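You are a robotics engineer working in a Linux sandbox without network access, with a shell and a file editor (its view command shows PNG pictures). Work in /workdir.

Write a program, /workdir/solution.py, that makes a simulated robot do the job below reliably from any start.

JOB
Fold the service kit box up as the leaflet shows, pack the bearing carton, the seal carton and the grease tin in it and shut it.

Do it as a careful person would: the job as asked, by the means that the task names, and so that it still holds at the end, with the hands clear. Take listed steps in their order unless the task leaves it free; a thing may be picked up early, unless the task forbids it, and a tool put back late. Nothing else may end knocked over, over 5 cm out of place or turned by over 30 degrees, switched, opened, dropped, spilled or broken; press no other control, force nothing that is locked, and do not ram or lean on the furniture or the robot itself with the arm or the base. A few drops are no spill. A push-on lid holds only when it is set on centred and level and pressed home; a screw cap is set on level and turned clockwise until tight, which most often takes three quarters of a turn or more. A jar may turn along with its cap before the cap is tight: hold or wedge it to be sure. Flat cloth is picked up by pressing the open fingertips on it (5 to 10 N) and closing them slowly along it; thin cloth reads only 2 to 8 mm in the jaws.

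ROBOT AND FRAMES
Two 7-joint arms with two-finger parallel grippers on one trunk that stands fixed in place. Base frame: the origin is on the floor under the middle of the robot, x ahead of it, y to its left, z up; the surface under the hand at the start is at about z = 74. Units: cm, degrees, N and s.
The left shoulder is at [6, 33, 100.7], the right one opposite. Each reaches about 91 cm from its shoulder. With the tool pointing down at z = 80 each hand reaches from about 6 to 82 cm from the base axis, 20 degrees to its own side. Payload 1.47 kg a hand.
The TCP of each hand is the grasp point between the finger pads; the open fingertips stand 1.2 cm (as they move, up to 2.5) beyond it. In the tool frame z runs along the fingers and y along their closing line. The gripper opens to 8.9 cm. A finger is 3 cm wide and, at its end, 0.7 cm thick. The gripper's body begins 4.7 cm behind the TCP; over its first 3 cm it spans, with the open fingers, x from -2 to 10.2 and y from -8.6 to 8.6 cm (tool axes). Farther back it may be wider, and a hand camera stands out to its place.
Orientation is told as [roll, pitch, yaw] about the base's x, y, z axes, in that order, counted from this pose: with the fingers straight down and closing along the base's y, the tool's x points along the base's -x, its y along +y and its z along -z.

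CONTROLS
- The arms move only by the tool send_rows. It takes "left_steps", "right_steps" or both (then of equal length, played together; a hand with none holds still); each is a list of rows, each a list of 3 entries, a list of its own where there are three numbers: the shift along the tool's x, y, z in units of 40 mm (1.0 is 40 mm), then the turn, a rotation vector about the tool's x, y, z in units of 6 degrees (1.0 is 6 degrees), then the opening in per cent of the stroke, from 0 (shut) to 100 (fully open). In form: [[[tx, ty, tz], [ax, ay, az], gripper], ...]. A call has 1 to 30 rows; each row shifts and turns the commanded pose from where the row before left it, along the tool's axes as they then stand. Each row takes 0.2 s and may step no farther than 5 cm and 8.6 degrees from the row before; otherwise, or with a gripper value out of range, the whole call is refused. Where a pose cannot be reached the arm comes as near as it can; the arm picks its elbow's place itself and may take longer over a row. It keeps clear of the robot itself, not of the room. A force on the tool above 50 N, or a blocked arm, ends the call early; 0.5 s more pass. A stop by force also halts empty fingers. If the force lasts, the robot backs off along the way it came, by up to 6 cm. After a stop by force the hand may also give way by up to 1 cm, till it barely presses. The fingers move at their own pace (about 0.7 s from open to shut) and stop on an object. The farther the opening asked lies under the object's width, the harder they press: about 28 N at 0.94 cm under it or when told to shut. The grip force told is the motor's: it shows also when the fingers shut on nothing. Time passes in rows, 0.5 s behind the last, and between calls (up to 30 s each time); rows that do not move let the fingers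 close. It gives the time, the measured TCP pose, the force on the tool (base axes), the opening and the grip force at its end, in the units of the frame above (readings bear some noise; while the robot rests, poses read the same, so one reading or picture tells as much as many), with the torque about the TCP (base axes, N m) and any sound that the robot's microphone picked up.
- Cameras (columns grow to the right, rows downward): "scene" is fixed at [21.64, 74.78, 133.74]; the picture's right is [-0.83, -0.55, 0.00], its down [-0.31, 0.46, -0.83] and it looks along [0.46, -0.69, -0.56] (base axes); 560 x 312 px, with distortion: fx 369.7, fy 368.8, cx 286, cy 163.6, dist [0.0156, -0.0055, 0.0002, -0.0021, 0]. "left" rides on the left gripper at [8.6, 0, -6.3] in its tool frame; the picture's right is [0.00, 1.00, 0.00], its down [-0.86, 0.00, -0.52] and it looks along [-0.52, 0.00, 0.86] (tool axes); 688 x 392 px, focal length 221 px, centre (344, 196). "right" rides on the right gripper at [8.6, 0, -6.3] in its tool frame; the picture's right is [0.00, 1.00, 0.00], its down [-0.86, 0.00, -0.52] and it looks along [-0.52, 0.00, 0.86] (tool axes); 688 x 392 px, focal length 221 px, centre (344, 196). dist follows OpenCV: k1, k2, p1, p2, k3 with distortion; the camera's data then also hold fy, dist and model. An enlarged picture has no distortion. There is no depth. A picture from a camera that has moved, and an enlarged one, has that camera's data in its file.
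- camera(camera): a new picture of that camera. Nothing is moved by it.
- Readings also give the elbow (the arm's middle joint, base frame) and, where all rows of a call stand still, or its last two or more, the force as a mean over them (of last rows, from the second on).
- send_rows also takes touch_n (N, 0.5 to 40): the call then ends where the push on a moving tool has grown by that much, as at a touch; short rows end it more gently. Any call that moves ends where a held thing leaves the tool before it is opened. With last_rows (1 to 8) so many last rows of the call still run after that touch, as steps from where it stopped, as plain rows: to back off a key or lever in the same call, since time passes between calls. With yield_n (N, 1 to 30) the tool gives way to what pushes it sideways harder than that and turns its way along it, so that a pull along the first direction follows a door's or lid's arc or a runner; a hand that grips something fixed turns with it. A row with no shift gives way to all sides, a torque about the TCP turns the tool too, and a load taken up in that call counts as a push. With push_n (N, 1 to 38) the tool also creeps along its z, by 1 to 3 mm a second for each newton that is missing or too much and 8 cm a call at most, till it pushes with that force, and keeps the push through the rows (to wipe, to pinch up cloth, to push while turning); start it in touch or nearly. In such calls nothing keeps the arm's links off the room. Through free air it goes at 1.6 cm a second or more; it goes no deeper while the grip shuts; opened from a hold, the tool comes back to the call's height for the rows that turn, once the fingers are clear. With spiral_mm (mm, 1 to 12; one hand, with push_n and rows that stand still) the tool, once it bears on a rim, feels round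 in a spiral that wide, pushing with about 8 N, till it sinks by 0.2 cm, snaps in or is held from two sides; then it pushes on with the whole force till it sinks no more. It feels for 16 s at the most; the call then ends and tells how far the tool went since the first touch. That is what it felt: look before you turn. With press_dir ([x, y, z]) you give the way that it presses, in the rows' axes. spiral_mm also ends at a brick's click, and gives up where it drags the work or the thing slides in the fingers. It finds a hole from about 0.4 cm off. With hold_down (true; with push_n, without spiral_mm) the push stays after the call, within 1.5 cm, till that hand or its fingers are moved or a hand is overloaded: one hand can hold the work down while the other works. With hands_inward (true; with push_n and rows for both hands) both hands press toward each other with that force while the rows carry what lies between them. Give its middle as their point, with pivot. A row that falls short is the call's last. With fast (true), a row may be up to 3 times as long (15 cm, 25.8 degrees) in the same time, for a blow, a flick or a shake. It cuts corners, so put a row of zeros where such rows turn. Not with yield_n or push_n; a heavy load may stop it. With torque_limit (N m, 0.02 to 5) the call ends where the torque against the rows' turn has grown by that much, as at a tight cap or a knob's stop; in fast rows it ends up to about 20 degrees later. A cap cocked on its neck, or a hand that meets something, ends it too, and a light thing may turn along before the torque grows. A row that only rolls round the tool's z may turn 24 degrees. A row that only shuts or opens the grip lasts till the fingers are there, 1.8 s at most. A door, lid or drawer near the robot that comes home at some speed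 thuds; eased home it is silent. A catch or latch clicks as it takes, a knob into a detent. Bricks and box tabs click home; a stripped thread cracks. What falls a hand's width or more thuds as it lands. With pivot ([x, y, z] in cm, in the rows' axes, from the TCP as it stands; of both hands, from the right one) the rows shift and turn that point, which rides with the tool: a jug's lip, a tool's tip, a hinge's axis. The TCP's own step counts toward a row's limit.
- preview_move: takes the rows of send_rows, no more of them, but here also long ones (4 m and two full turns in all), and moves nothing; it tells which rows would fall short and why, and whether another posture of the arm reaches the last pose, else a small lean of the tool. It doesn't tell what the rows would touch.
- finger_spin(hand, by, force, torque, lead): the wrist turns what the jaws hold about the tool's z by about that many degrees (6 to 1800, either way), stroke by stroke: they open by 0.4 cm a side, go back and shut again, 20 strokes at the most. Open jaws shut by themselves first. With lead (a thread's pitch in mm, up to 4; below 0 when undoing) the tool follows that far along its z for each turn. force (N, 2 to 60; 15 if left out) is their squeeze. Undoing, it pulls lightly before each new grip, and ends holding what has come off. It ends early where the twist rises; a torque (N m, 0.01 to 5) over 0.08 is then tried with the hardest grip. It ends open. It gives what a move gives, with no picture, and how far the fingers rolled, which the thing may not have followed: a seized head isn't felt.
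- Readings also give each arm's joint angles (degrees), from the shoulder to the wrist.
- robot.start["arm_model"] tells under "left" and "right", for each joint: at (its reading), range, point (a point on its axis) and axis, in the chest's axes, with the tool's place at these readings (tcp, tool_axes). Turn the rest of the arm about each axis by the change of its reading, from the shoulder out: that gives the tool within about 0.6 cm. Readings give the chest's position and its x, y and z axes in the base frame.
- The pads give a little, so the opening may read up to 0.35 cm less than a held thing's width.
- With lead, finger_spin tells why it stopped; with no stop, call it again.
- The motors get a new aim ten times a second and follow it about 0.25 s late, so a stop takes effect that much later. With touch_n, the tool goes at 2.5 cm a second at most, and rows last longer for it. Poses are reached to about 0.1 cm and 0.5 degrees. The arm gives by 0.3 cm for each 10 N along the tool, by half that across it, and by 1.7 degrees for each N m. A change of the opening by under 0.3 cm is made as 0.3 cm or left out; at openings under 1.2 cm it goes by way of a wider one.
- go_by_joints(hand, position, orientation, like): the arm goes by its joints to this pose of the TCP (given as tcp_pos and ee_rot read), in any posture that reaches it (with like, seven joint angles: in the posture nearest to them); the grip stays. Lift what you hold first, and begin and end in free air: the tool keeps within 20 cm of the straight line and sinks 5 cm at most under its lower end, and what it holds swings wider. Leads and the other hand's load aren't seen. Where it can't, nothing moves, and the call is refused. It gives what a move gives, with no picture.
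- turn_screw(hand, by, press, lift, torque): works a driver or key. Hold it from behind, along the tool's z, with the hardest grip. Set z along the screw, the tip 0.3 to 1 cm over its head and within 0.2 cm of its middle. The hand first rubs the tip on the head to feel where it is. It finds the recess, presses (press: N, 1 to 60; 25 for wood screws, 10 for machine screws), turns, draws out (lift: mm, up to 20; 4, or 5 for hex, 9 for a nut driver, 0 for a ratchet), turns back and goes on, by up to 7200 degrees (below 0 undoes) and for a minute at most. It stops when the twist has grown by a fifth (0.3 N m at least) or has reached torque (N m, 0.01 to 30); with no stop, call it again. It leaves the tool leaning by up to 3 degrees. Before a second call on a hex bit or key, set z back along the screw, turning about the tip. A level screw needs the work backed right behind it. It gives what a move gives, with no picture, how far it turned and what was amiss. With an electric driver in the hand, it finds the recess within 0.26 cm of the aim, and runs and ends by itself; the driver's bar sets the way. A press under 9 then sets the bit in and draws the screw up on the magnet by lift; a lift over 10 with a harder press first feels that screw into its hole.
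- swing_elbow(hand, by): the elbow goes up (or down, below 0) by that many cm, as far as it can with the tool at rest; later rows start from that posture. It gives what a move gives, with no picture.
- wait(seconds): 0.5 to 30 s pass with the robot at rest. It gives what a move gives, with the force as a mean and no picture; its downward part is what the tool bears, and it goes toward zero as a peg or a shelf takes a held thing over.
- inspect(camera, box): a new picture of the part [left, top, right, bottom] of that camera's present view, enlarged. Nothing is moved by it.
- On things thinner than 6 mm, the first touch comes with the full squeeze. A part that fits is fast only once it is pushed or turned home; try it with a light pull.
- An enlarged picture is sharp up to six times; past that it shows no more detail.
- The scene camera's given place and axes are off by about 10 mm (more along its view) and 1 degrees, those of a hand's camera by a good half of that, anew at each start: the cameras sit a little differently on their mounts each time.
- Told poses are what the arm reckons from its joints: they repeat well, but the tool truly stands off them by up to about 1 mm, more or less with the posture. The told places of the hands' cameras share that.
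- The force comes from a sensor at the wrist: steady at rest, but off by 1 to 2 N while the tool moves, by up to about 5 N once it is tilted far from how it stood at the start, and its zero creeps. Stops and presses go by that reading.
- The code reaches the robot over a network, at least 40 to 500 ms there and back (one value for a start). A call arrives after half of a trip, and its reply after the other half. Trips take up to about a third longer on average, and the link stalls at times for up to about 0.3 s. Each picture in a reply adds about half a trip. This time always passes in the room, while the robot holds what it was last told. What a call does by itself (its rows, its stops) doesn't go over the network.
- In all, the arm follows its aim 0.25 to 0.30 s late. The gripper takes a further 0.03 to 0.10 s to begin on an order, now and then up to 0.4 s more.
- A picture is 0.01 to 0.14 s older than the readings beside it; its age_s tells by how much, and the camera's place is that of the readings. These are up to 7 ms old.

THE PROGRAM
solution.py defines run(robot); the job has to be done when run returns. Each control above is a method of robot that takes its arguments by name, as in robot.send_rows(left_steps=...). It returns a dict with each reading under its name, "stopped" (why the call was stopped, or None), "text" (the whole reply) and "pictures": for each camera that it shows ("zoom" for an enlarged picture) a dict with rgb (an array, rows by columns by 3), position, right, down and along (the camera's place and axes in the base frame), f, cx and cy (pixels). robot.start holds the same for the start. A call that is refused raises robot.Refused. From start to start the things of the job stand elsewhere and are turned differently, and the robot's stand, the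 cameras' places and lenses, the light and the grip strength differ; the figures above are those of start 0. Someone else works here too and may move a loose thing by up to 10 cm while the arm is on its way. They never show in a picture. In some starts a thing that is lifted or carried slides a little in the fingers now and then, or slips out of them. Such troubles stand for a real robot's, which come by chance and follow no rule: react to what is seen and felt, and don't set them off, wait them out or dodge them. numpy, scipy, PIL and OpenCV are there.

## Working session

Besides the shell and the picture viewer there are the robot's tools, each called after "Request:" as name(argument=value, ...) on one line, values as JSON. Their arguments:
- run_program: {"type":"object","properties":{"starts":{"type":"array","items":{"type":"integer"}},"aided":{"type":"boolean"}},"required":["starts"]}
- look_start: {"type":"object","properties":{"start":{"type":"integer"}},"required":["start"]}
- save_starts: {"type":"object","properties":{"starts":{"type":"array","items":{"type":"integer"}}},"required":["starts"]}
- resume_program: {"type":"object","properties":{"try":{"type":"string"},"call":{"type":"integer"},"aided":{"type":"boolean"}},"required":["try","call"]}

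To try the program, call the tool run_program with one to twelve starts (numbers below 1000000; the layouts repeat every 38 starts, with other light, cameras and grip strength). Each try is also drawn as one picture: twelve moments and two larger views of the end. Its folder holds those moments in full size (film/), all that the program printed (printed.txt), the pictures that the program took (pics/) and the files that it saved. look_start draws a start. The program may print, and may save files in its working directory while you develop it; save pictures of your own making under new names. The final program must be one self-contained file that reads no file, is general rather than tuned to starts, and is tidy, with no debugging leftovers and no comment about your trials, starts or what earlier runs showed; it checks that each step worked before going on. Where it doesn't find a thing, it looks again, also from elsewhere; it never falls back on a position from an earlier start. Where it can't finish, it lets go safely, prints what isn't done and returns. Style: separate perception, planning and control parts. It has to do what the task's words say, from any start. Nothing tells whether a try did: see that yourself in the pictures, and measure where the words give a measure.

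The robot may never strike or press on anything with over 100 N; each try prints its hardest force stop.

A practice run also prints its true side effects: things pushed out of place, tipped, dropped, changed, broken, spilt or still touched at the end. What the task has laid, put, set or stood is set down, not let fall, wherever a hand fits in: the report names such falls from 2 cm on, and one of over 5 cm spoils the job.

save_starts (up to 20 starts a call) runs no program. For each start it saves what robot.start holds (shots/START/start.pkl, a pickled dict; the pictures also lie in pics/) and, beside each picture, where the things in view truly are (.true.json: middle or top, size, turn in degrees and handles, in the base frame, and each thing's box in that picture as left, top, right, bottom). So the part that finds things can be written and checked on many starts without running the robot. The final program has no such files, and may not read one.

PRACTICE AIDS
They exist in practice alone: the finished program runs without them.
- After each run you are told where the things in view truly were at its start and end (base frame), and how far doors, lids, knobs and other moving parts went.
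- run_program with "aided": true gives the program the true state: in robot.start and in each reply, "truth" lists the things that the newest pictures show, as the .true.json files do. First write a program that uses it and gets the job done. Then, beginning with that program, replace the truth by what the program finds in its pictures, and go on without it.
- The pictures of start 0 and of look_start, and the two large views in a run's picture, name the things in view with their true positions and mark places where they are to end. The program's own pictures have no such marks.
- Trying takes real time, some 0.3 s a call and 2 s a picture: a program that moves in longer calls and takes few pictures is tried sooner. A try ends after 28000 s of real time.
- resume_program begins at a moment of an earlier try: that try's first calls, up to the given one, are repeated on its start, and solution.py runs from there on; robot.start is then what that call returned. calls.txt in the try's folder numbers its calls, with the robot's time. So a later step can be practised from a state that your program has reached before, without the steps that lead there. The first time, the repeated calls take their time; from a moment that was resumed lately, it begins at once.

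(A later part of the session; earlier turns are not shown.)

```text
truly, at the start (base frame, cm): service kit box middle [46.0, -16.8, 74.1], turned -20.0 degrees; bearing carton middle [40.4, -48.1, 74.8], turned -133.0 degrees; service kit box inside top [46.1, -16.6, 74.3], turned -20.0 degrees; seal carton middle [69.6, -39.8, 74.8], turned 127.0 degrees; grease tin middle [58.6, 29.9, 74.9], turned -141.0 degrees; service kit box lid middle [52.6, 1.7, 74.1], turned to 0.0 degrees (shut 90.0, open 0.0); service kit box left lid wing middle [43.1, 5.3, 74.1], turned to 0.0 degrees (shut 90.0, open 0.0); service kit box back wall middle [49.4, -7.3, 74.1], turned to -0.0 degrees (shut 90.0, open 0.0); service kit box left back ear middle [39.0, -3.7, 74.1], turned to 0.0 degrees (shut 90.0, open 0.0); service kit box inner wall middle [41.2, -30.5, 74.1], turned to 0.0 degrees (shut 90.0, open 0.0); service kit box wall top middle [41.9, -28.4, 74.1], turned to 0.0 degrees (shut 90.0, open 0.0); service kit box lid flap middle [55.6, 10.3, 74.1], turned to 0.0 degrees (shut 90.0, open 0.0); service kit box right front ear middle [53.0, -30.1, 74.1], turned to 0.0 degrees (shut 90.0, open 0.0); service kit box front wall middle [42.6, -26.3, 74.1], turned to -0.0 degrees (shut 90.0, open 0.0); service kit box right lid wing middle [62.2, -1.4, 74.1], turned to 0.0 degrees (shut 90.0, open 0.0); service kit box left side middle [35.6, -13.1, 74.1], turned to 0.0 degrees (shut 90.0, open 0.0)
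truly, at the end (base frame, cm): service kit box middle [52.0, -5.7, 74.1], turned 0.0 degrees; service kit box inside top [52.0, -5.5, 74.3], turned 0.0 degrees; service kit box wall top middle [51.9, -13.6, 77.9], turned to 91.6 degrees (shut 90.0, open 0.0); service kit box front wall middle [51.9, -13.9, 76.1], turned to 89.2 degrees (shut 90.0, open 0.0); service kit box inner wall middle [51.9, -13.2, 76.1], turned to 87.4 degrees (shut 90.0, open 0.0); service kit box lid middle [52.0, -5.2, 77.6], turned to 92.9 degrees (shut 90.0, open 0.0); service kit box left side middle [42.8, -5.6, 76.1], turned to 89.2 degrees (shut 90.0, open 0.0); service kit box right side middle [61.2, -5.8, 76.1], turned to 89.2 degrees (shut 90.0, open 0.0); service kit box back wall middle [52.0, 2.5, 76.1], turned to 89.6 degrees (shut 90.0, open 0.0); leaflet middle [84.5, -8.2, 87.3], turned -94.0 degrees
truly, parts that move: service kit box lid turns from 90 (shut) to 0 (open) degrees: 0 at the start, -1.1 to 92.9 on the way, 92.9 at the end; service kit box left lid wing turns from 90 (shut) to 0 (open) degrees: 0 at the start, -0.1 to 172 on the way, 100.9 at the end; service kit box back wall turns from 90 (shut) to 0 (open) degrees: -0 at the start, -1.5 to 90.7 on the way, 89.6 at the end; service kit box left back ear turns from 90 (shut) to 0 (open) degrees: 0 at the start, -78.9 to 155.9 on the way, 89.5 at the end; service kit box inner wall turns from 90 (shut) to 0 (open) degrees: 0 at the start, 0 to 109.3 on the way, 87.4 at the end; service kit box wall top turns from 90 (shut) to 0 (open) degrees: 0 at the start, 0 to 98.4 on the way, 91.6 at the end; service kit box lid flap turns from 90 (shut) to 0 (open) degrees: 0 at the start, -0.1 to 102.8 on the way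, 87.2 at the end; service kit box right front ear turns from 90 (shut) to 0 (open) degrees: 0 at the start, -78.9 to 157.5 on the way, 89.5 at the end
The box is folded, packed and shut.

start 150: the program ran to its end; ended at 1185 s after 633 calls; force stops 0; side effects: none; picture: runs/098_start150/film.png
truly, at the start (base frame, cm): service kit box middle [48.4, -15.3, 74.1], turned 23.0 degrees; bearing carton middle [66.0, -46.1, 74.8], turned -168.0 degrees; service kit box inside top [48.3, -15.1, 74.3], turned 23.0 degrees; seal carton middle [45.8, -46.4, 74.8], turned 79.0 degrees; grease tin middle [39.0, 19.1, 74.9], turned -136.0 degrees; service kit box lid middle [40.7, 2.8, 74.1], turned to 0.0 degrees (shut 90.0, open 0.0); service kit box right lid wing middle [49.9, 7.0, 74.1], turned to 0.0 degrees (shut 90.0, open 0.0); service kit box back wall middle [44.4, -6.0, 74.1], turned to -0.0 degrees (shut 90.0, open 0.0); service kit box right back ear middle [54.6, -1.8, 74.1], turned to 0.0 degrees (shut 90.0, open 0.0); service kit box lid flap middle [37.1, 11.1, 74.1], turned to 0.0 degrees (shut 90.0, open 0.0); service kit box left lid wing middle [31.2, -1.0, 74.1], turned to 0.0 degrees (shut 90.0, open 0.0); service kit box left back ear middle [34.3, -10.4, 74.1], turned to 0.0 degrees (shut 90.0, open 0.0); service kit box right side middle [58.5, -11.0, 74.1], turned to 0.0 degrees (shut 90.0, open 0.0); service kit box left front ear middle [42.2, -29.0, 74.1], turned to 0.0 degrees (shut 90.0, open 0.0); service kit box left side middle [38.2, -19.6, 74.1], turned to 0.0 degrees (shut 90.0, open 0.0); service kit box inner wall middle [54.1, -28.7, 74.1], turned to 0.0 degrees (shut 90.0, open 0.0)
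truly, at the end (base frame, cm): service kit box inside top [53.2, -5.2, 74.3], turned 1.0 degrees; service kit box wall top middle [53.4, -13.2, 77.9], turned to 93.7 degrees (shut 90.0, open 0.0); service kit box front wall middle [53.4, -13.5, 76.1], turned to 89.2 degrees (shut 90.0, open 0.0); service kit box inner wall middle [53.3, -12.8, 76.0], turned to 85.3 degrees (shut 90.0, open 0.0); service kit box lid middle [53.2, -4.6, 77.6], turned to 95.5 degrees (shut 90.0, open 0.0); service kit box left side middle [44.1, -5.5, 76.1], turned to 90.1 degrees (shut 90.0, open 0.0); service kit box right side middle [62.4, -5.2, 76.1], turned to 89.9 degrees (shut 90.0, open 0.0); service kit box back wall middle [53.1, 2.9, 76.1], turned to 86.9 degrees (shut 90.0, open 0.0); leaflet middle [85.1, -8.9, 87.3], turned -96.0 degrees
truly, parts that move: service kit box lid turns from 90 (shut) to 0 (open) degrees: 0 at the start, -1.1 to 95.5 on the way, 95.5 at the end; service kit box right lid wing turns from 90 (shut) to 0 (open) degrees: 0 at the start, -0.1 to 172 on the way, 99.8 at the end; service kit box back wall turns from 90 (shut) to 0 (open) degrees: -0 at the start, -1 to 90.7 on the way, 86.9 at the end; service kit box right back ear turns from 90 (shut) to 0 (open) degrees: 0 at the start, -78.9 to 158.5 on the way, 89.3 at the end; service kit box lid flap turns from 90 (shut) to 0 (open) degrees: 0 at the start, -0.1 to 99.9 on the way, 83.7 at the end; service kit box left lid wing turns from 90 (shut) to 0 (open) degrees: 0 at the start, 0 to 172 on the way, 100.7 at the end; service kit box left back ear turns from 90 (shut) to 0 (open) degrees: 0 at the start, -78.9 to 160.2 on the way, 89.3 at the end; service kit box right side turns from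 90 (shut) to 0 (open) degrees: 0 at the start, 0 to 160.9 on the way, 89.9 at the end
The box is folded, packed and shut.

start 151: the program ran to its end; ended at 1196 s after 621 calls; force stops 0; side effects: none; picture: runs/098_start151/film.png
truly, at the start (base frame, cm): service kit box middle [51.9, -5.8, 74.1], turned 174.0 degrees; bearing carton middle [71.8, -48.2, 74.8], turned 35.0 degrees; service kit box inside top [51.9, -5.9, 74.3], turned 174.0 degrees; seal carton middle [46.2, -42.4, 74.8], turned -93.0 degrees; grease tin middle [62.4, 18.1, 74.9], turned 37.0 degrees; service kit box lid flap middle [48.9, -34.3, 74.1], turned to 0.0 degrees (shut 90.0, open 0.0); service kit box right lid wing middle [39.7, -24.5, 74.1], turned to 0.0 degrees (shut 90.0, open 0.0); service kit box lid middle [49.8, -25.3, 74.1], turned to 0.0 degrees (shut 90.0, open 0.0); service kit box right front ear middle [42.0, 5.5, 74.1], turned to 0.0 degrees (shut 90.0, open 0.0); service kit box right side middle [40.9, -4.6, 74.1], turned to 0.0 degrees (shut 90.0, open 0.0); service kit box right back ear middle [39.9, -14.6, 74.1], turned to 0.0 degrees (shut 90.0, open 0.0); service kit box left lid wing middle [59.9, -26.6, 74.1], turned to 0.0 degrees (shut 90.0, open 0.0); service kit box back wall middle [50.8, -15.8, 74.1], turned to -0.0 degrees (shut 90.0, open 0.0); service kit box front wall middle [52.9, 4.3, 74.1], turned to -0.0 degrees (shut 90.0, open 0.0); service kit box wall top middle [53.2, 6.5, 74.1], turned to 0.0 degrees (shut 90.0, open 0.0); service kit box inner wall middle [53.4, 8.7, 74.1], turned to 0.0 degrees (shut 90.0, open 0.0)
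truly, at the end (base frame, cm): service kit box middle [53.6, 4.4, 74.1], turned 177.0 degrees; service kit box inside top [53.5, 4.2, 74.3], turned 177.0 degrees; service kit box wall top middle [53.9, 12.2, 77.9], turned to 92.3 degrees (shut 90.0, open 0.0); service kit box front wall middle [54.0, 12.6, 76.1], turned to 89.2 degrees (shut 90.0, open 0.0); service kit box inner wall middle [53.9, 11.9, 76.1], turned to 86.6 degrees (shut 90.0, open 0.0); service kit box lid middle [53.5, 3.7, 77.6], turned to 95.5 degrees (shut 90.0, open 0.0); service kit box right side middle [44.4, 4.8, 76.1], turned to 89.9 degrees (shut 90.0, open 0.0); service kit box left side middle [62.7, 3.9, 76.1], turned to 89.7 degrees (shut 90.0, open 0.0); service kit box back wall middle [53.1, -3.9, 76.1], turned to 86.9 degrees (shut 90.0, open 0.0); leaflet middle [88.1, -18.3, 87.3], turned -94.0 degrees
truly, parts that move: service kit box lid flap turns from 90 (shut) to 0 (open) degrees: 0 at the start, -0.1 to 95.4 on the way, 83.8 at the end; service kit box right lid wing turns from 90 (shut) to 0 (open) degrees: 0 at the start, -0.1 to 172 on the way, 100.7 at the end; service kit box lid turns from 90 (shut) to 0 (open) degrees: 0 at the start, -1.2 to 95.5 on the way, 95.5 at the end; service kit box right front ear turns from 90 (shut) to 0 (open) degrees: 0 at the start, -78.9 to 156.9 on the way, 89.5 at the end; service kit box right side turns from 90 (shut) to 0 (open) degrees: 0 at the start, 0 to 160.7 on the way, 89.9 at the end; service kit box right back ear turns from 90 (shut) to 0 (open) degrees: 0 at the start, -78.9 to 158.5 on the way, 89.3 at the end; service kit box left lid wing turns from 90 (shut) to 0 (open) degrees: 0 at the start, -0.1 to 172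 on the way, 101.1 at the end; service kit box back wall turns from 90 (shut) to 0 (open) degrees: -0 at the start, -1.3 to 90.7 on the way, 86.9 at the end
The box is folded, packed and shut.

start 152: the program ran to its end; ended at 1218 s after 626 calls; force stops 1, the hardest at 50 N; side effects: none; picture: runs/098_start152/film.png
truly, at the start (base frame, cm): service kit box middle [62.7, -1.0, 74.1], turned -16.0 degrees; bearing carton middle [73.8, -20.1, 74.8], turned -1.0 degrees; service kit box inside top [62.7, -0.9, 74.3], turned -16.0 degrees; seal carton middle [60.1, -33.5, 74.8], turned -165.0 degrees; grease tin middle [65.6, 46.7, 74.9], turned -20.0 degrees; service kit box left front ear middle [49.2, -7.7, 74.1], turned to 0.0 degrees (shut 90.0, open 0.0); service kit box inner wall middle [58.6, -14.9, 74.1], turned to 0.0 degrees (shut 90.0, open 0.0); service kit box left back ear middle [54.9, 11.7, 74.1], turned to 0.0 degrees (shut 90.0, open 0.0); service kit box wall top middle [59.2, -12.8, 74.1], turned to 0.0 degrees (shut 90.0, open 0.0); service kit box front wall middle [59.8, -10.7, 74.1], turned to -0.0 degrees (shut 90.0, open 0.0); service kit box left lid wing middle [58.6, 20.9, 74.1], turned to 0.0 degrees (shut 90.0, open 0.0); service kit box left side middle [52.1, 2.1, 74.1], turned to 0.0 degrees (shut 90.0, open 0.0); service kit box back wall middle [65.5, 8.6, 74.1], turned to -0.0 degrees (shut 90.0, open 0.0); service kit box right front ear middle [70.4, -13.9, 74.1], turned to 0.0 degrees (shut 90.0, open 0.0); service kit box lid middle [68.2, 17.8, 74.1], turned to 0.0 degrees (shut 90.0, open 0.0); service kit box lid flap middle [70.8, 26.5, 74.1], turned to 0.0 degrees (shut 90.0,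 open 0.0)
truly, at the end (base frame, cm): service kit box inside top [55.5, -5.4, 74.3], turned 0.0 degrees; service kit box wall top middle [55.5, -13.5, 77.9], turned to 92.1 degrees (shut 90.0, open 0.0); service kit box front wall middle [55.5, -13.8, 76.1], turned to 89.2 degrees (shut 90.0, open 0.0); service kit box inner wall middle [55.5, -13.1, 76.1], turned to 86.9 degrees (shut 90.0, open 0.0); service kit box lid middle [55.5, -5.0, 77.6], turned to 94.3 degrees (shut 90.0, open 0.0); service kit box left side middle [46.4, -5.6, 76.1], turned to 89.5 degrees (shut 90.0, open 0.0); service kit box right side middle [64.7, -5.6, 76.1], turned to 89.3 degrees (shut 90.0, open 0.0); service kit box back wall middle [55.6, 2.6, 76.1], turned to 88.2 degrees (shut 90.0, open 0.0); leaflet middle [94.4, 15.8, 87.3], turned -88.0 degrees
truly, parts that move: service kit box left front ear turns from 90 (shut) to 0 (open) degrees: 0 at the start, -78.9 to 159.7 on the way, 89.5 at the end; service kit box inner wall turns from 90 (shut) to 0 (open) degrees: 0 at the start, 0 to 105.4 on the way, 86.9 at the end; service kit box left back ear turns from 90 (shut) to 0 (open) degrees: 0 at the start, -78.9 to 158.2 on the way, 89.3 at the end; service kit box wall top turns from 90 (shut) to 0 (open) degrees: 0 at the start, 0 to 98.2 on the way, 92.1 at the end; service kit box front wall turns from 90 (shut) to 0 (open) degrees: -0 at the start, -0 to 90.7 on the way, 89.2 at the end; service kit box left lid wing turns from 90 (shut) to 0 (open) degrees: 0 at the start, -0.1 to 172 on the way, 101.1 at the end; service kit box left side turns from 90 (shut) to 0 (open) degrees: 0 at the start, 0 to 160.8 on the way, 89.5 at the end; service kit box back wall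 turns from 90 (shut) to 0 (open) degrees: -0 at the start, -0.9 to 90.7 on the way, 88.2 at the end
The box is folded, packed and shut.

start 153: the program ran to its end; ended at 1159 s after 638 calls; force stops 0; side effects: none; picture: runs/098_start153/film.png
truly, at the start (base frame, cm): service kit box middle [50.1, 6.2, 74.1], turned -14.0 degrees; bearing carton middle [59.9, -13.0, 74.8], turned -159.0 degrees; service kit box inside top [50.2, 6.3, 74.3], turned -14.0 degrees; seal carton middle [62.4, -33.3, 74.8], turned 139.0 degrees; grease tin middle [58.2, 42.0, 74.9], turned -3.0 degrees; service kit box inner wall middle [46.7, -7.9, 74.1], turned to 0.0 degrees (shut 90.0, open 0.0); service kit box wall top middle [47.2, -5.8, 74.1], turned to 0.0 degrees (shut 90.0, open 0.0); service kit box left back ear middle [41.8, 18.5, 74.1], turned to 0.0 degrees (shut 90.0, open 0.0); service kit box front wall middle [47.7, -3.6, 74.1], turned to -0.0 degrees (shut 90.0, open 0.0); service kit box left lid wing middle [45.0, 27.9, 74.1], turned to 0.0 degrees (shut 90.0, open 0.0); service kit box left side middle [39.4, 8.8, 74.1], turned to 0.0 degrees (shut 90.0, open 0.0); service kit box back wall middle [52.5, 16.0, 74.1], turned to -0.0 degrees (shut 90.0, open 0.0); service kit box left front ear middle [37.0, -1.1, 74.1], turned to 0.0 degrees (shut 90.0, open 0.0); service kit box right front ear middle [58.5, -6.3, 74.1], turned to 0.0 degrees (shut 90.0, open 0.0); service kit box lid middle [54.8, 25.3, 74.1], turned to 0.0 degrees (shut 90.0, open 0.0); service kit box right side middle [60.9, 3.6, 74.1], turned to 0.0 degrees (shut 90.0, open 0.0)
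truly, at the end (base frame, cm): service kit box inside top [50.0, -4.4, 74.3], turned 1.0 degrees; service kit box wall top middle [50.2, -12.4, 77.9], turned to 91.6 degrees (shut 90.0, open 0.0); service kit box front wall middle [50.2, -12.7, 76.1], turned to 89.2 degrees (shut 90.0, open 0.0); service kit box inner wall middle [50.2, -12.0, 76.1], turned to 87.4 degrees (shut 90.0, open 0.0); service kit box lid middle [50.0, -4.0, 77.6], turned to 93.0 degrees (shut 90.0, open 0.0); service kit box left lid wing middle [41.5, -4.5, 76.2], turned to 100.3 degrees (shut 90.0, open 0.0); service kit box left side middle [40.8, -4.8, 76.1], turned to 89.2 degrees (shut 90.0, open 0.0); service kit box right side middle [59.2, -4.3, 76.1], turned to 89.2 degrees (shut 90.0, open 0.0); service kit box back wall middle [49.8, 3.6, 76.1], turned to 89.5 degrees (shut 90.0, open 0.0); leaflet middle [80.5, -2.1, 87.3], turned -84.0 degrees
truly, parts that move: service kit box inner wall turns from 90 (shut) to 0 (open) degrees: 0 at the start, 0 to 109 on the way, 87.4 at the end; service kit box wall top turns from 90 (shut) to 0 (open) degrees: 0 at the start, 0 to 98.6 on the way, 91.6 at the end; service kit box left back ear turns from 90 (shut) to 0 (open) degrees: 0 at the start, -78.9 to 157.3 on the way, 89.4 at the end; service kit box front wall turns from 90 (shut) to 0 (open) degrees: -0 at the start, -0 to 90.7 on the way, 89.2 at the end; service kit box left lid wing turns from 90 (shut) to 0 (open) degrees: 0 at the start, -0.1 to 172 on the way, 100.3 at the end; service kit box left side turns from 90 (shut) to 0 (open) degrees: 0 at the start, 0 to 160.7 on the way, 89.2 at the end; service kit box back wall turns from 90 (shut) to 0 (open) degrees: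 -0 at the start, -2 to 90.7 on the way, 89.5 at the end; service kit box left front ear turns from 90 (shut) to 0 (open) degrees: 0 at the start, -78.9 to 158.4 on the way, 89.5 at the end
The box is folded, packed and shut.

start 154: the program ran to its end; ended at 1264 s after 669 calls; force stops 0; side effects: none; picture: runs/098_start154/film.png
truly, at the start (base frame, cm): service kit box middle [63.9, -2.2, 74.1], turned 22.0 degrees; bearing carton middle [56.1, -35.2, 74.8], turned -24.0 degrees; service kit box inside top [63.8, -2.1, 74.3], turned 22.0 degrees; seal carton middle [64.2, -29.0, 74.8], turned 71.0 degrees; grease tin middle [58.2, 38.0, 74.9], turned 140.0 degrees; service kit box left lid wing middle [46.9, 12.3, 74.1], turned to 0.0 degrees (shut 90.0, open 0.0); service kit box left front ear middle [57.6, -15.9, 74.1], turned to 0.0 degrees (shut 90.0, open 0.0); service kit box left side middle [53.7, -6.5, 74.1], turned to 0.0 degrees (shut 90.0, open 0.0); service kit box lid flap middle [52.9, 24.3, 74.1], turned to 0.0 degrees (shut 90.0, open 0.0); service kit box lid middle [56.4, 15.9, 74.1], turned to 0.0 degrees (shut 90.0, open 0.0); service kit box left back ear middle [49.9, 2.8, 74.1], turned to 0.0 degrees (shut 90.0, open 0.0); service kit box back wall middle [60.0, 7.1, 74.1], turned to -0.0 degrees (shut 90.0, open 0.0); service kit box right lid wing middle [65.7, 20.0, 74.1], turned to 0.0 degrees (shut 90.0, open 0.0); service kit box front wall middle [67.7, -11.6, 74.1], turned to -0.0 degrees (shut 90.0, open 0.0); service kit box wall top middle [68.6, -13.6, 74.1], turned to 0.0 degrees (shut 90.0, open 0.0); service kit box inner wall middle [69.4, -15.7, 74.1], turned to 0.0 degrees (shut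 90.0, open 0.0)
truly, at the end (base frame, cm): service kit box inside top [56.4, -5.6, 74.3], turned -1.0 degrees; service kit box wall top middle [56.3, -13.6, 77.9], turned to 93.7 degrees (shut 90.0, open 0.0); service kit box front wall middle [56.3, -14.0, 76.1], turned to 89.2 degrees (shut 90.0, open 0.0); service kit box inner wall middle [56.3, -13.2, 76.0], turned to 85.2 degrees (shut 90.0, open 0.0); service kit box lid middle [56.5, -5.1, 77.6], turned to 95.5 degrees (shut 90.0, open 0.0); service kit box left side middle [47.3, -5.6, 76.1], turned to 89.5 degrees (shut 90.0, open 0.0); service kit box right side middle [65.6, -5.9, 76.1], turned to 90.1 degrees (shut 90.0, open 0.0); service kit box back wall middle [56.6, 2.5, 76.1], turned to 86.9 degrees (shut 90.0, open 0.0); leaflet middle [90.6, 18.1, 87.3], turned -93.0 degrees
truly, parts that move: service kit box left lid wing turns from 90 (shut) to 0 (open) degrees: 0 at the start, -0.1 to 172 on the way, 101.3 at the end; service kit box left front ear turns from 90 (shut) to 0 (open) degrees: 0 at the start, -78.7 to 158.4 on the way, 89.5 at the end; service kit box left side turns from 90 (shut) to 0 (open) degrees: 0 at the start, 0 to 160.4 on the way, 89.5 at the end; service kit box lid flap turns from 90 (shut) to 0 (open) degrees: 0 at the start, -0.1 to 102.2 on the way, 83.8 at the end; service kit box lid turns from 90 (shut) to 0 (open) degrees: 0 at the start, -0.9 to 95.5 on the way, 95.5 at the end; service kit box left back ear turns from 90 (shut) to 0 (open) degrees: 0 at the start, -78.7 to 158.1 on the way, 89.2 at the end; service kit box back wall turns from 90 (shut) to 0 (open) degrees: -0 at the start, -1 to 90.7 on the way, 86.9 at the end; service kit box right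 lid wing turns from 90 (shut) to 0 (open) degrees: 0 at the start, -0.1 to 172 on the way, 100 at the end
The box is folded, packed and shut.
```

```bash
cd /workdir; python tools/endpics.py 98; cmp solution.py dev/sol_098.py && cmp solution.py runs/098_start154/solution.py && echo "solution.py is the file that was tried"; cat runs/098_*/printed.txt | sort | uniq -c; grep -n "open(\|pickle\|truth\|imwrite" solution.py
```

```text
solution.py is the file that was tried
     12 The box is folded, packed and shut.
```

View /workdir/v/m.png

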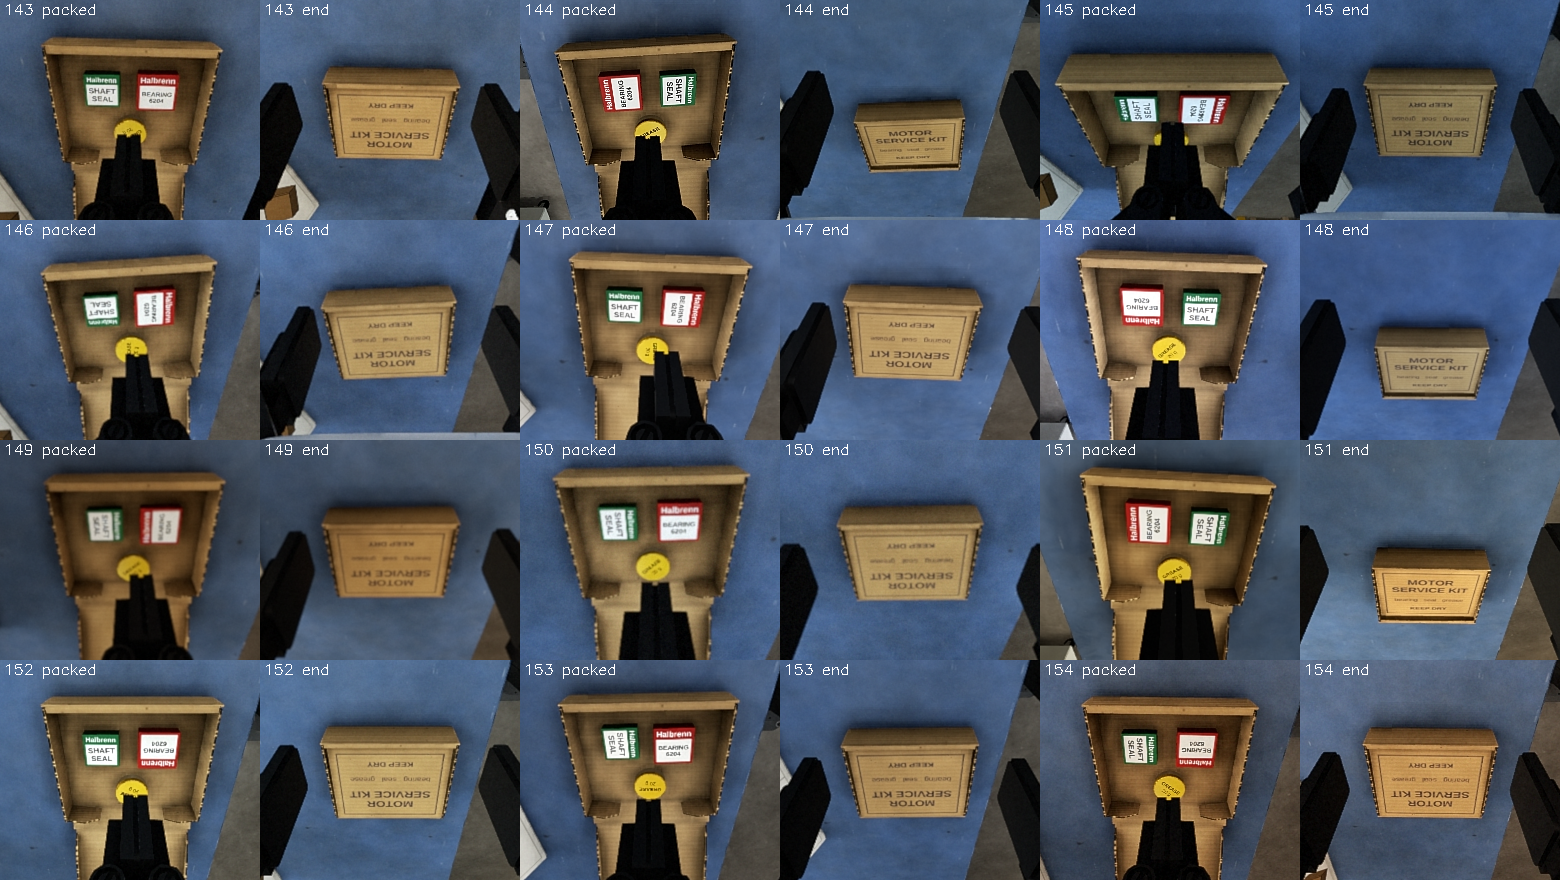

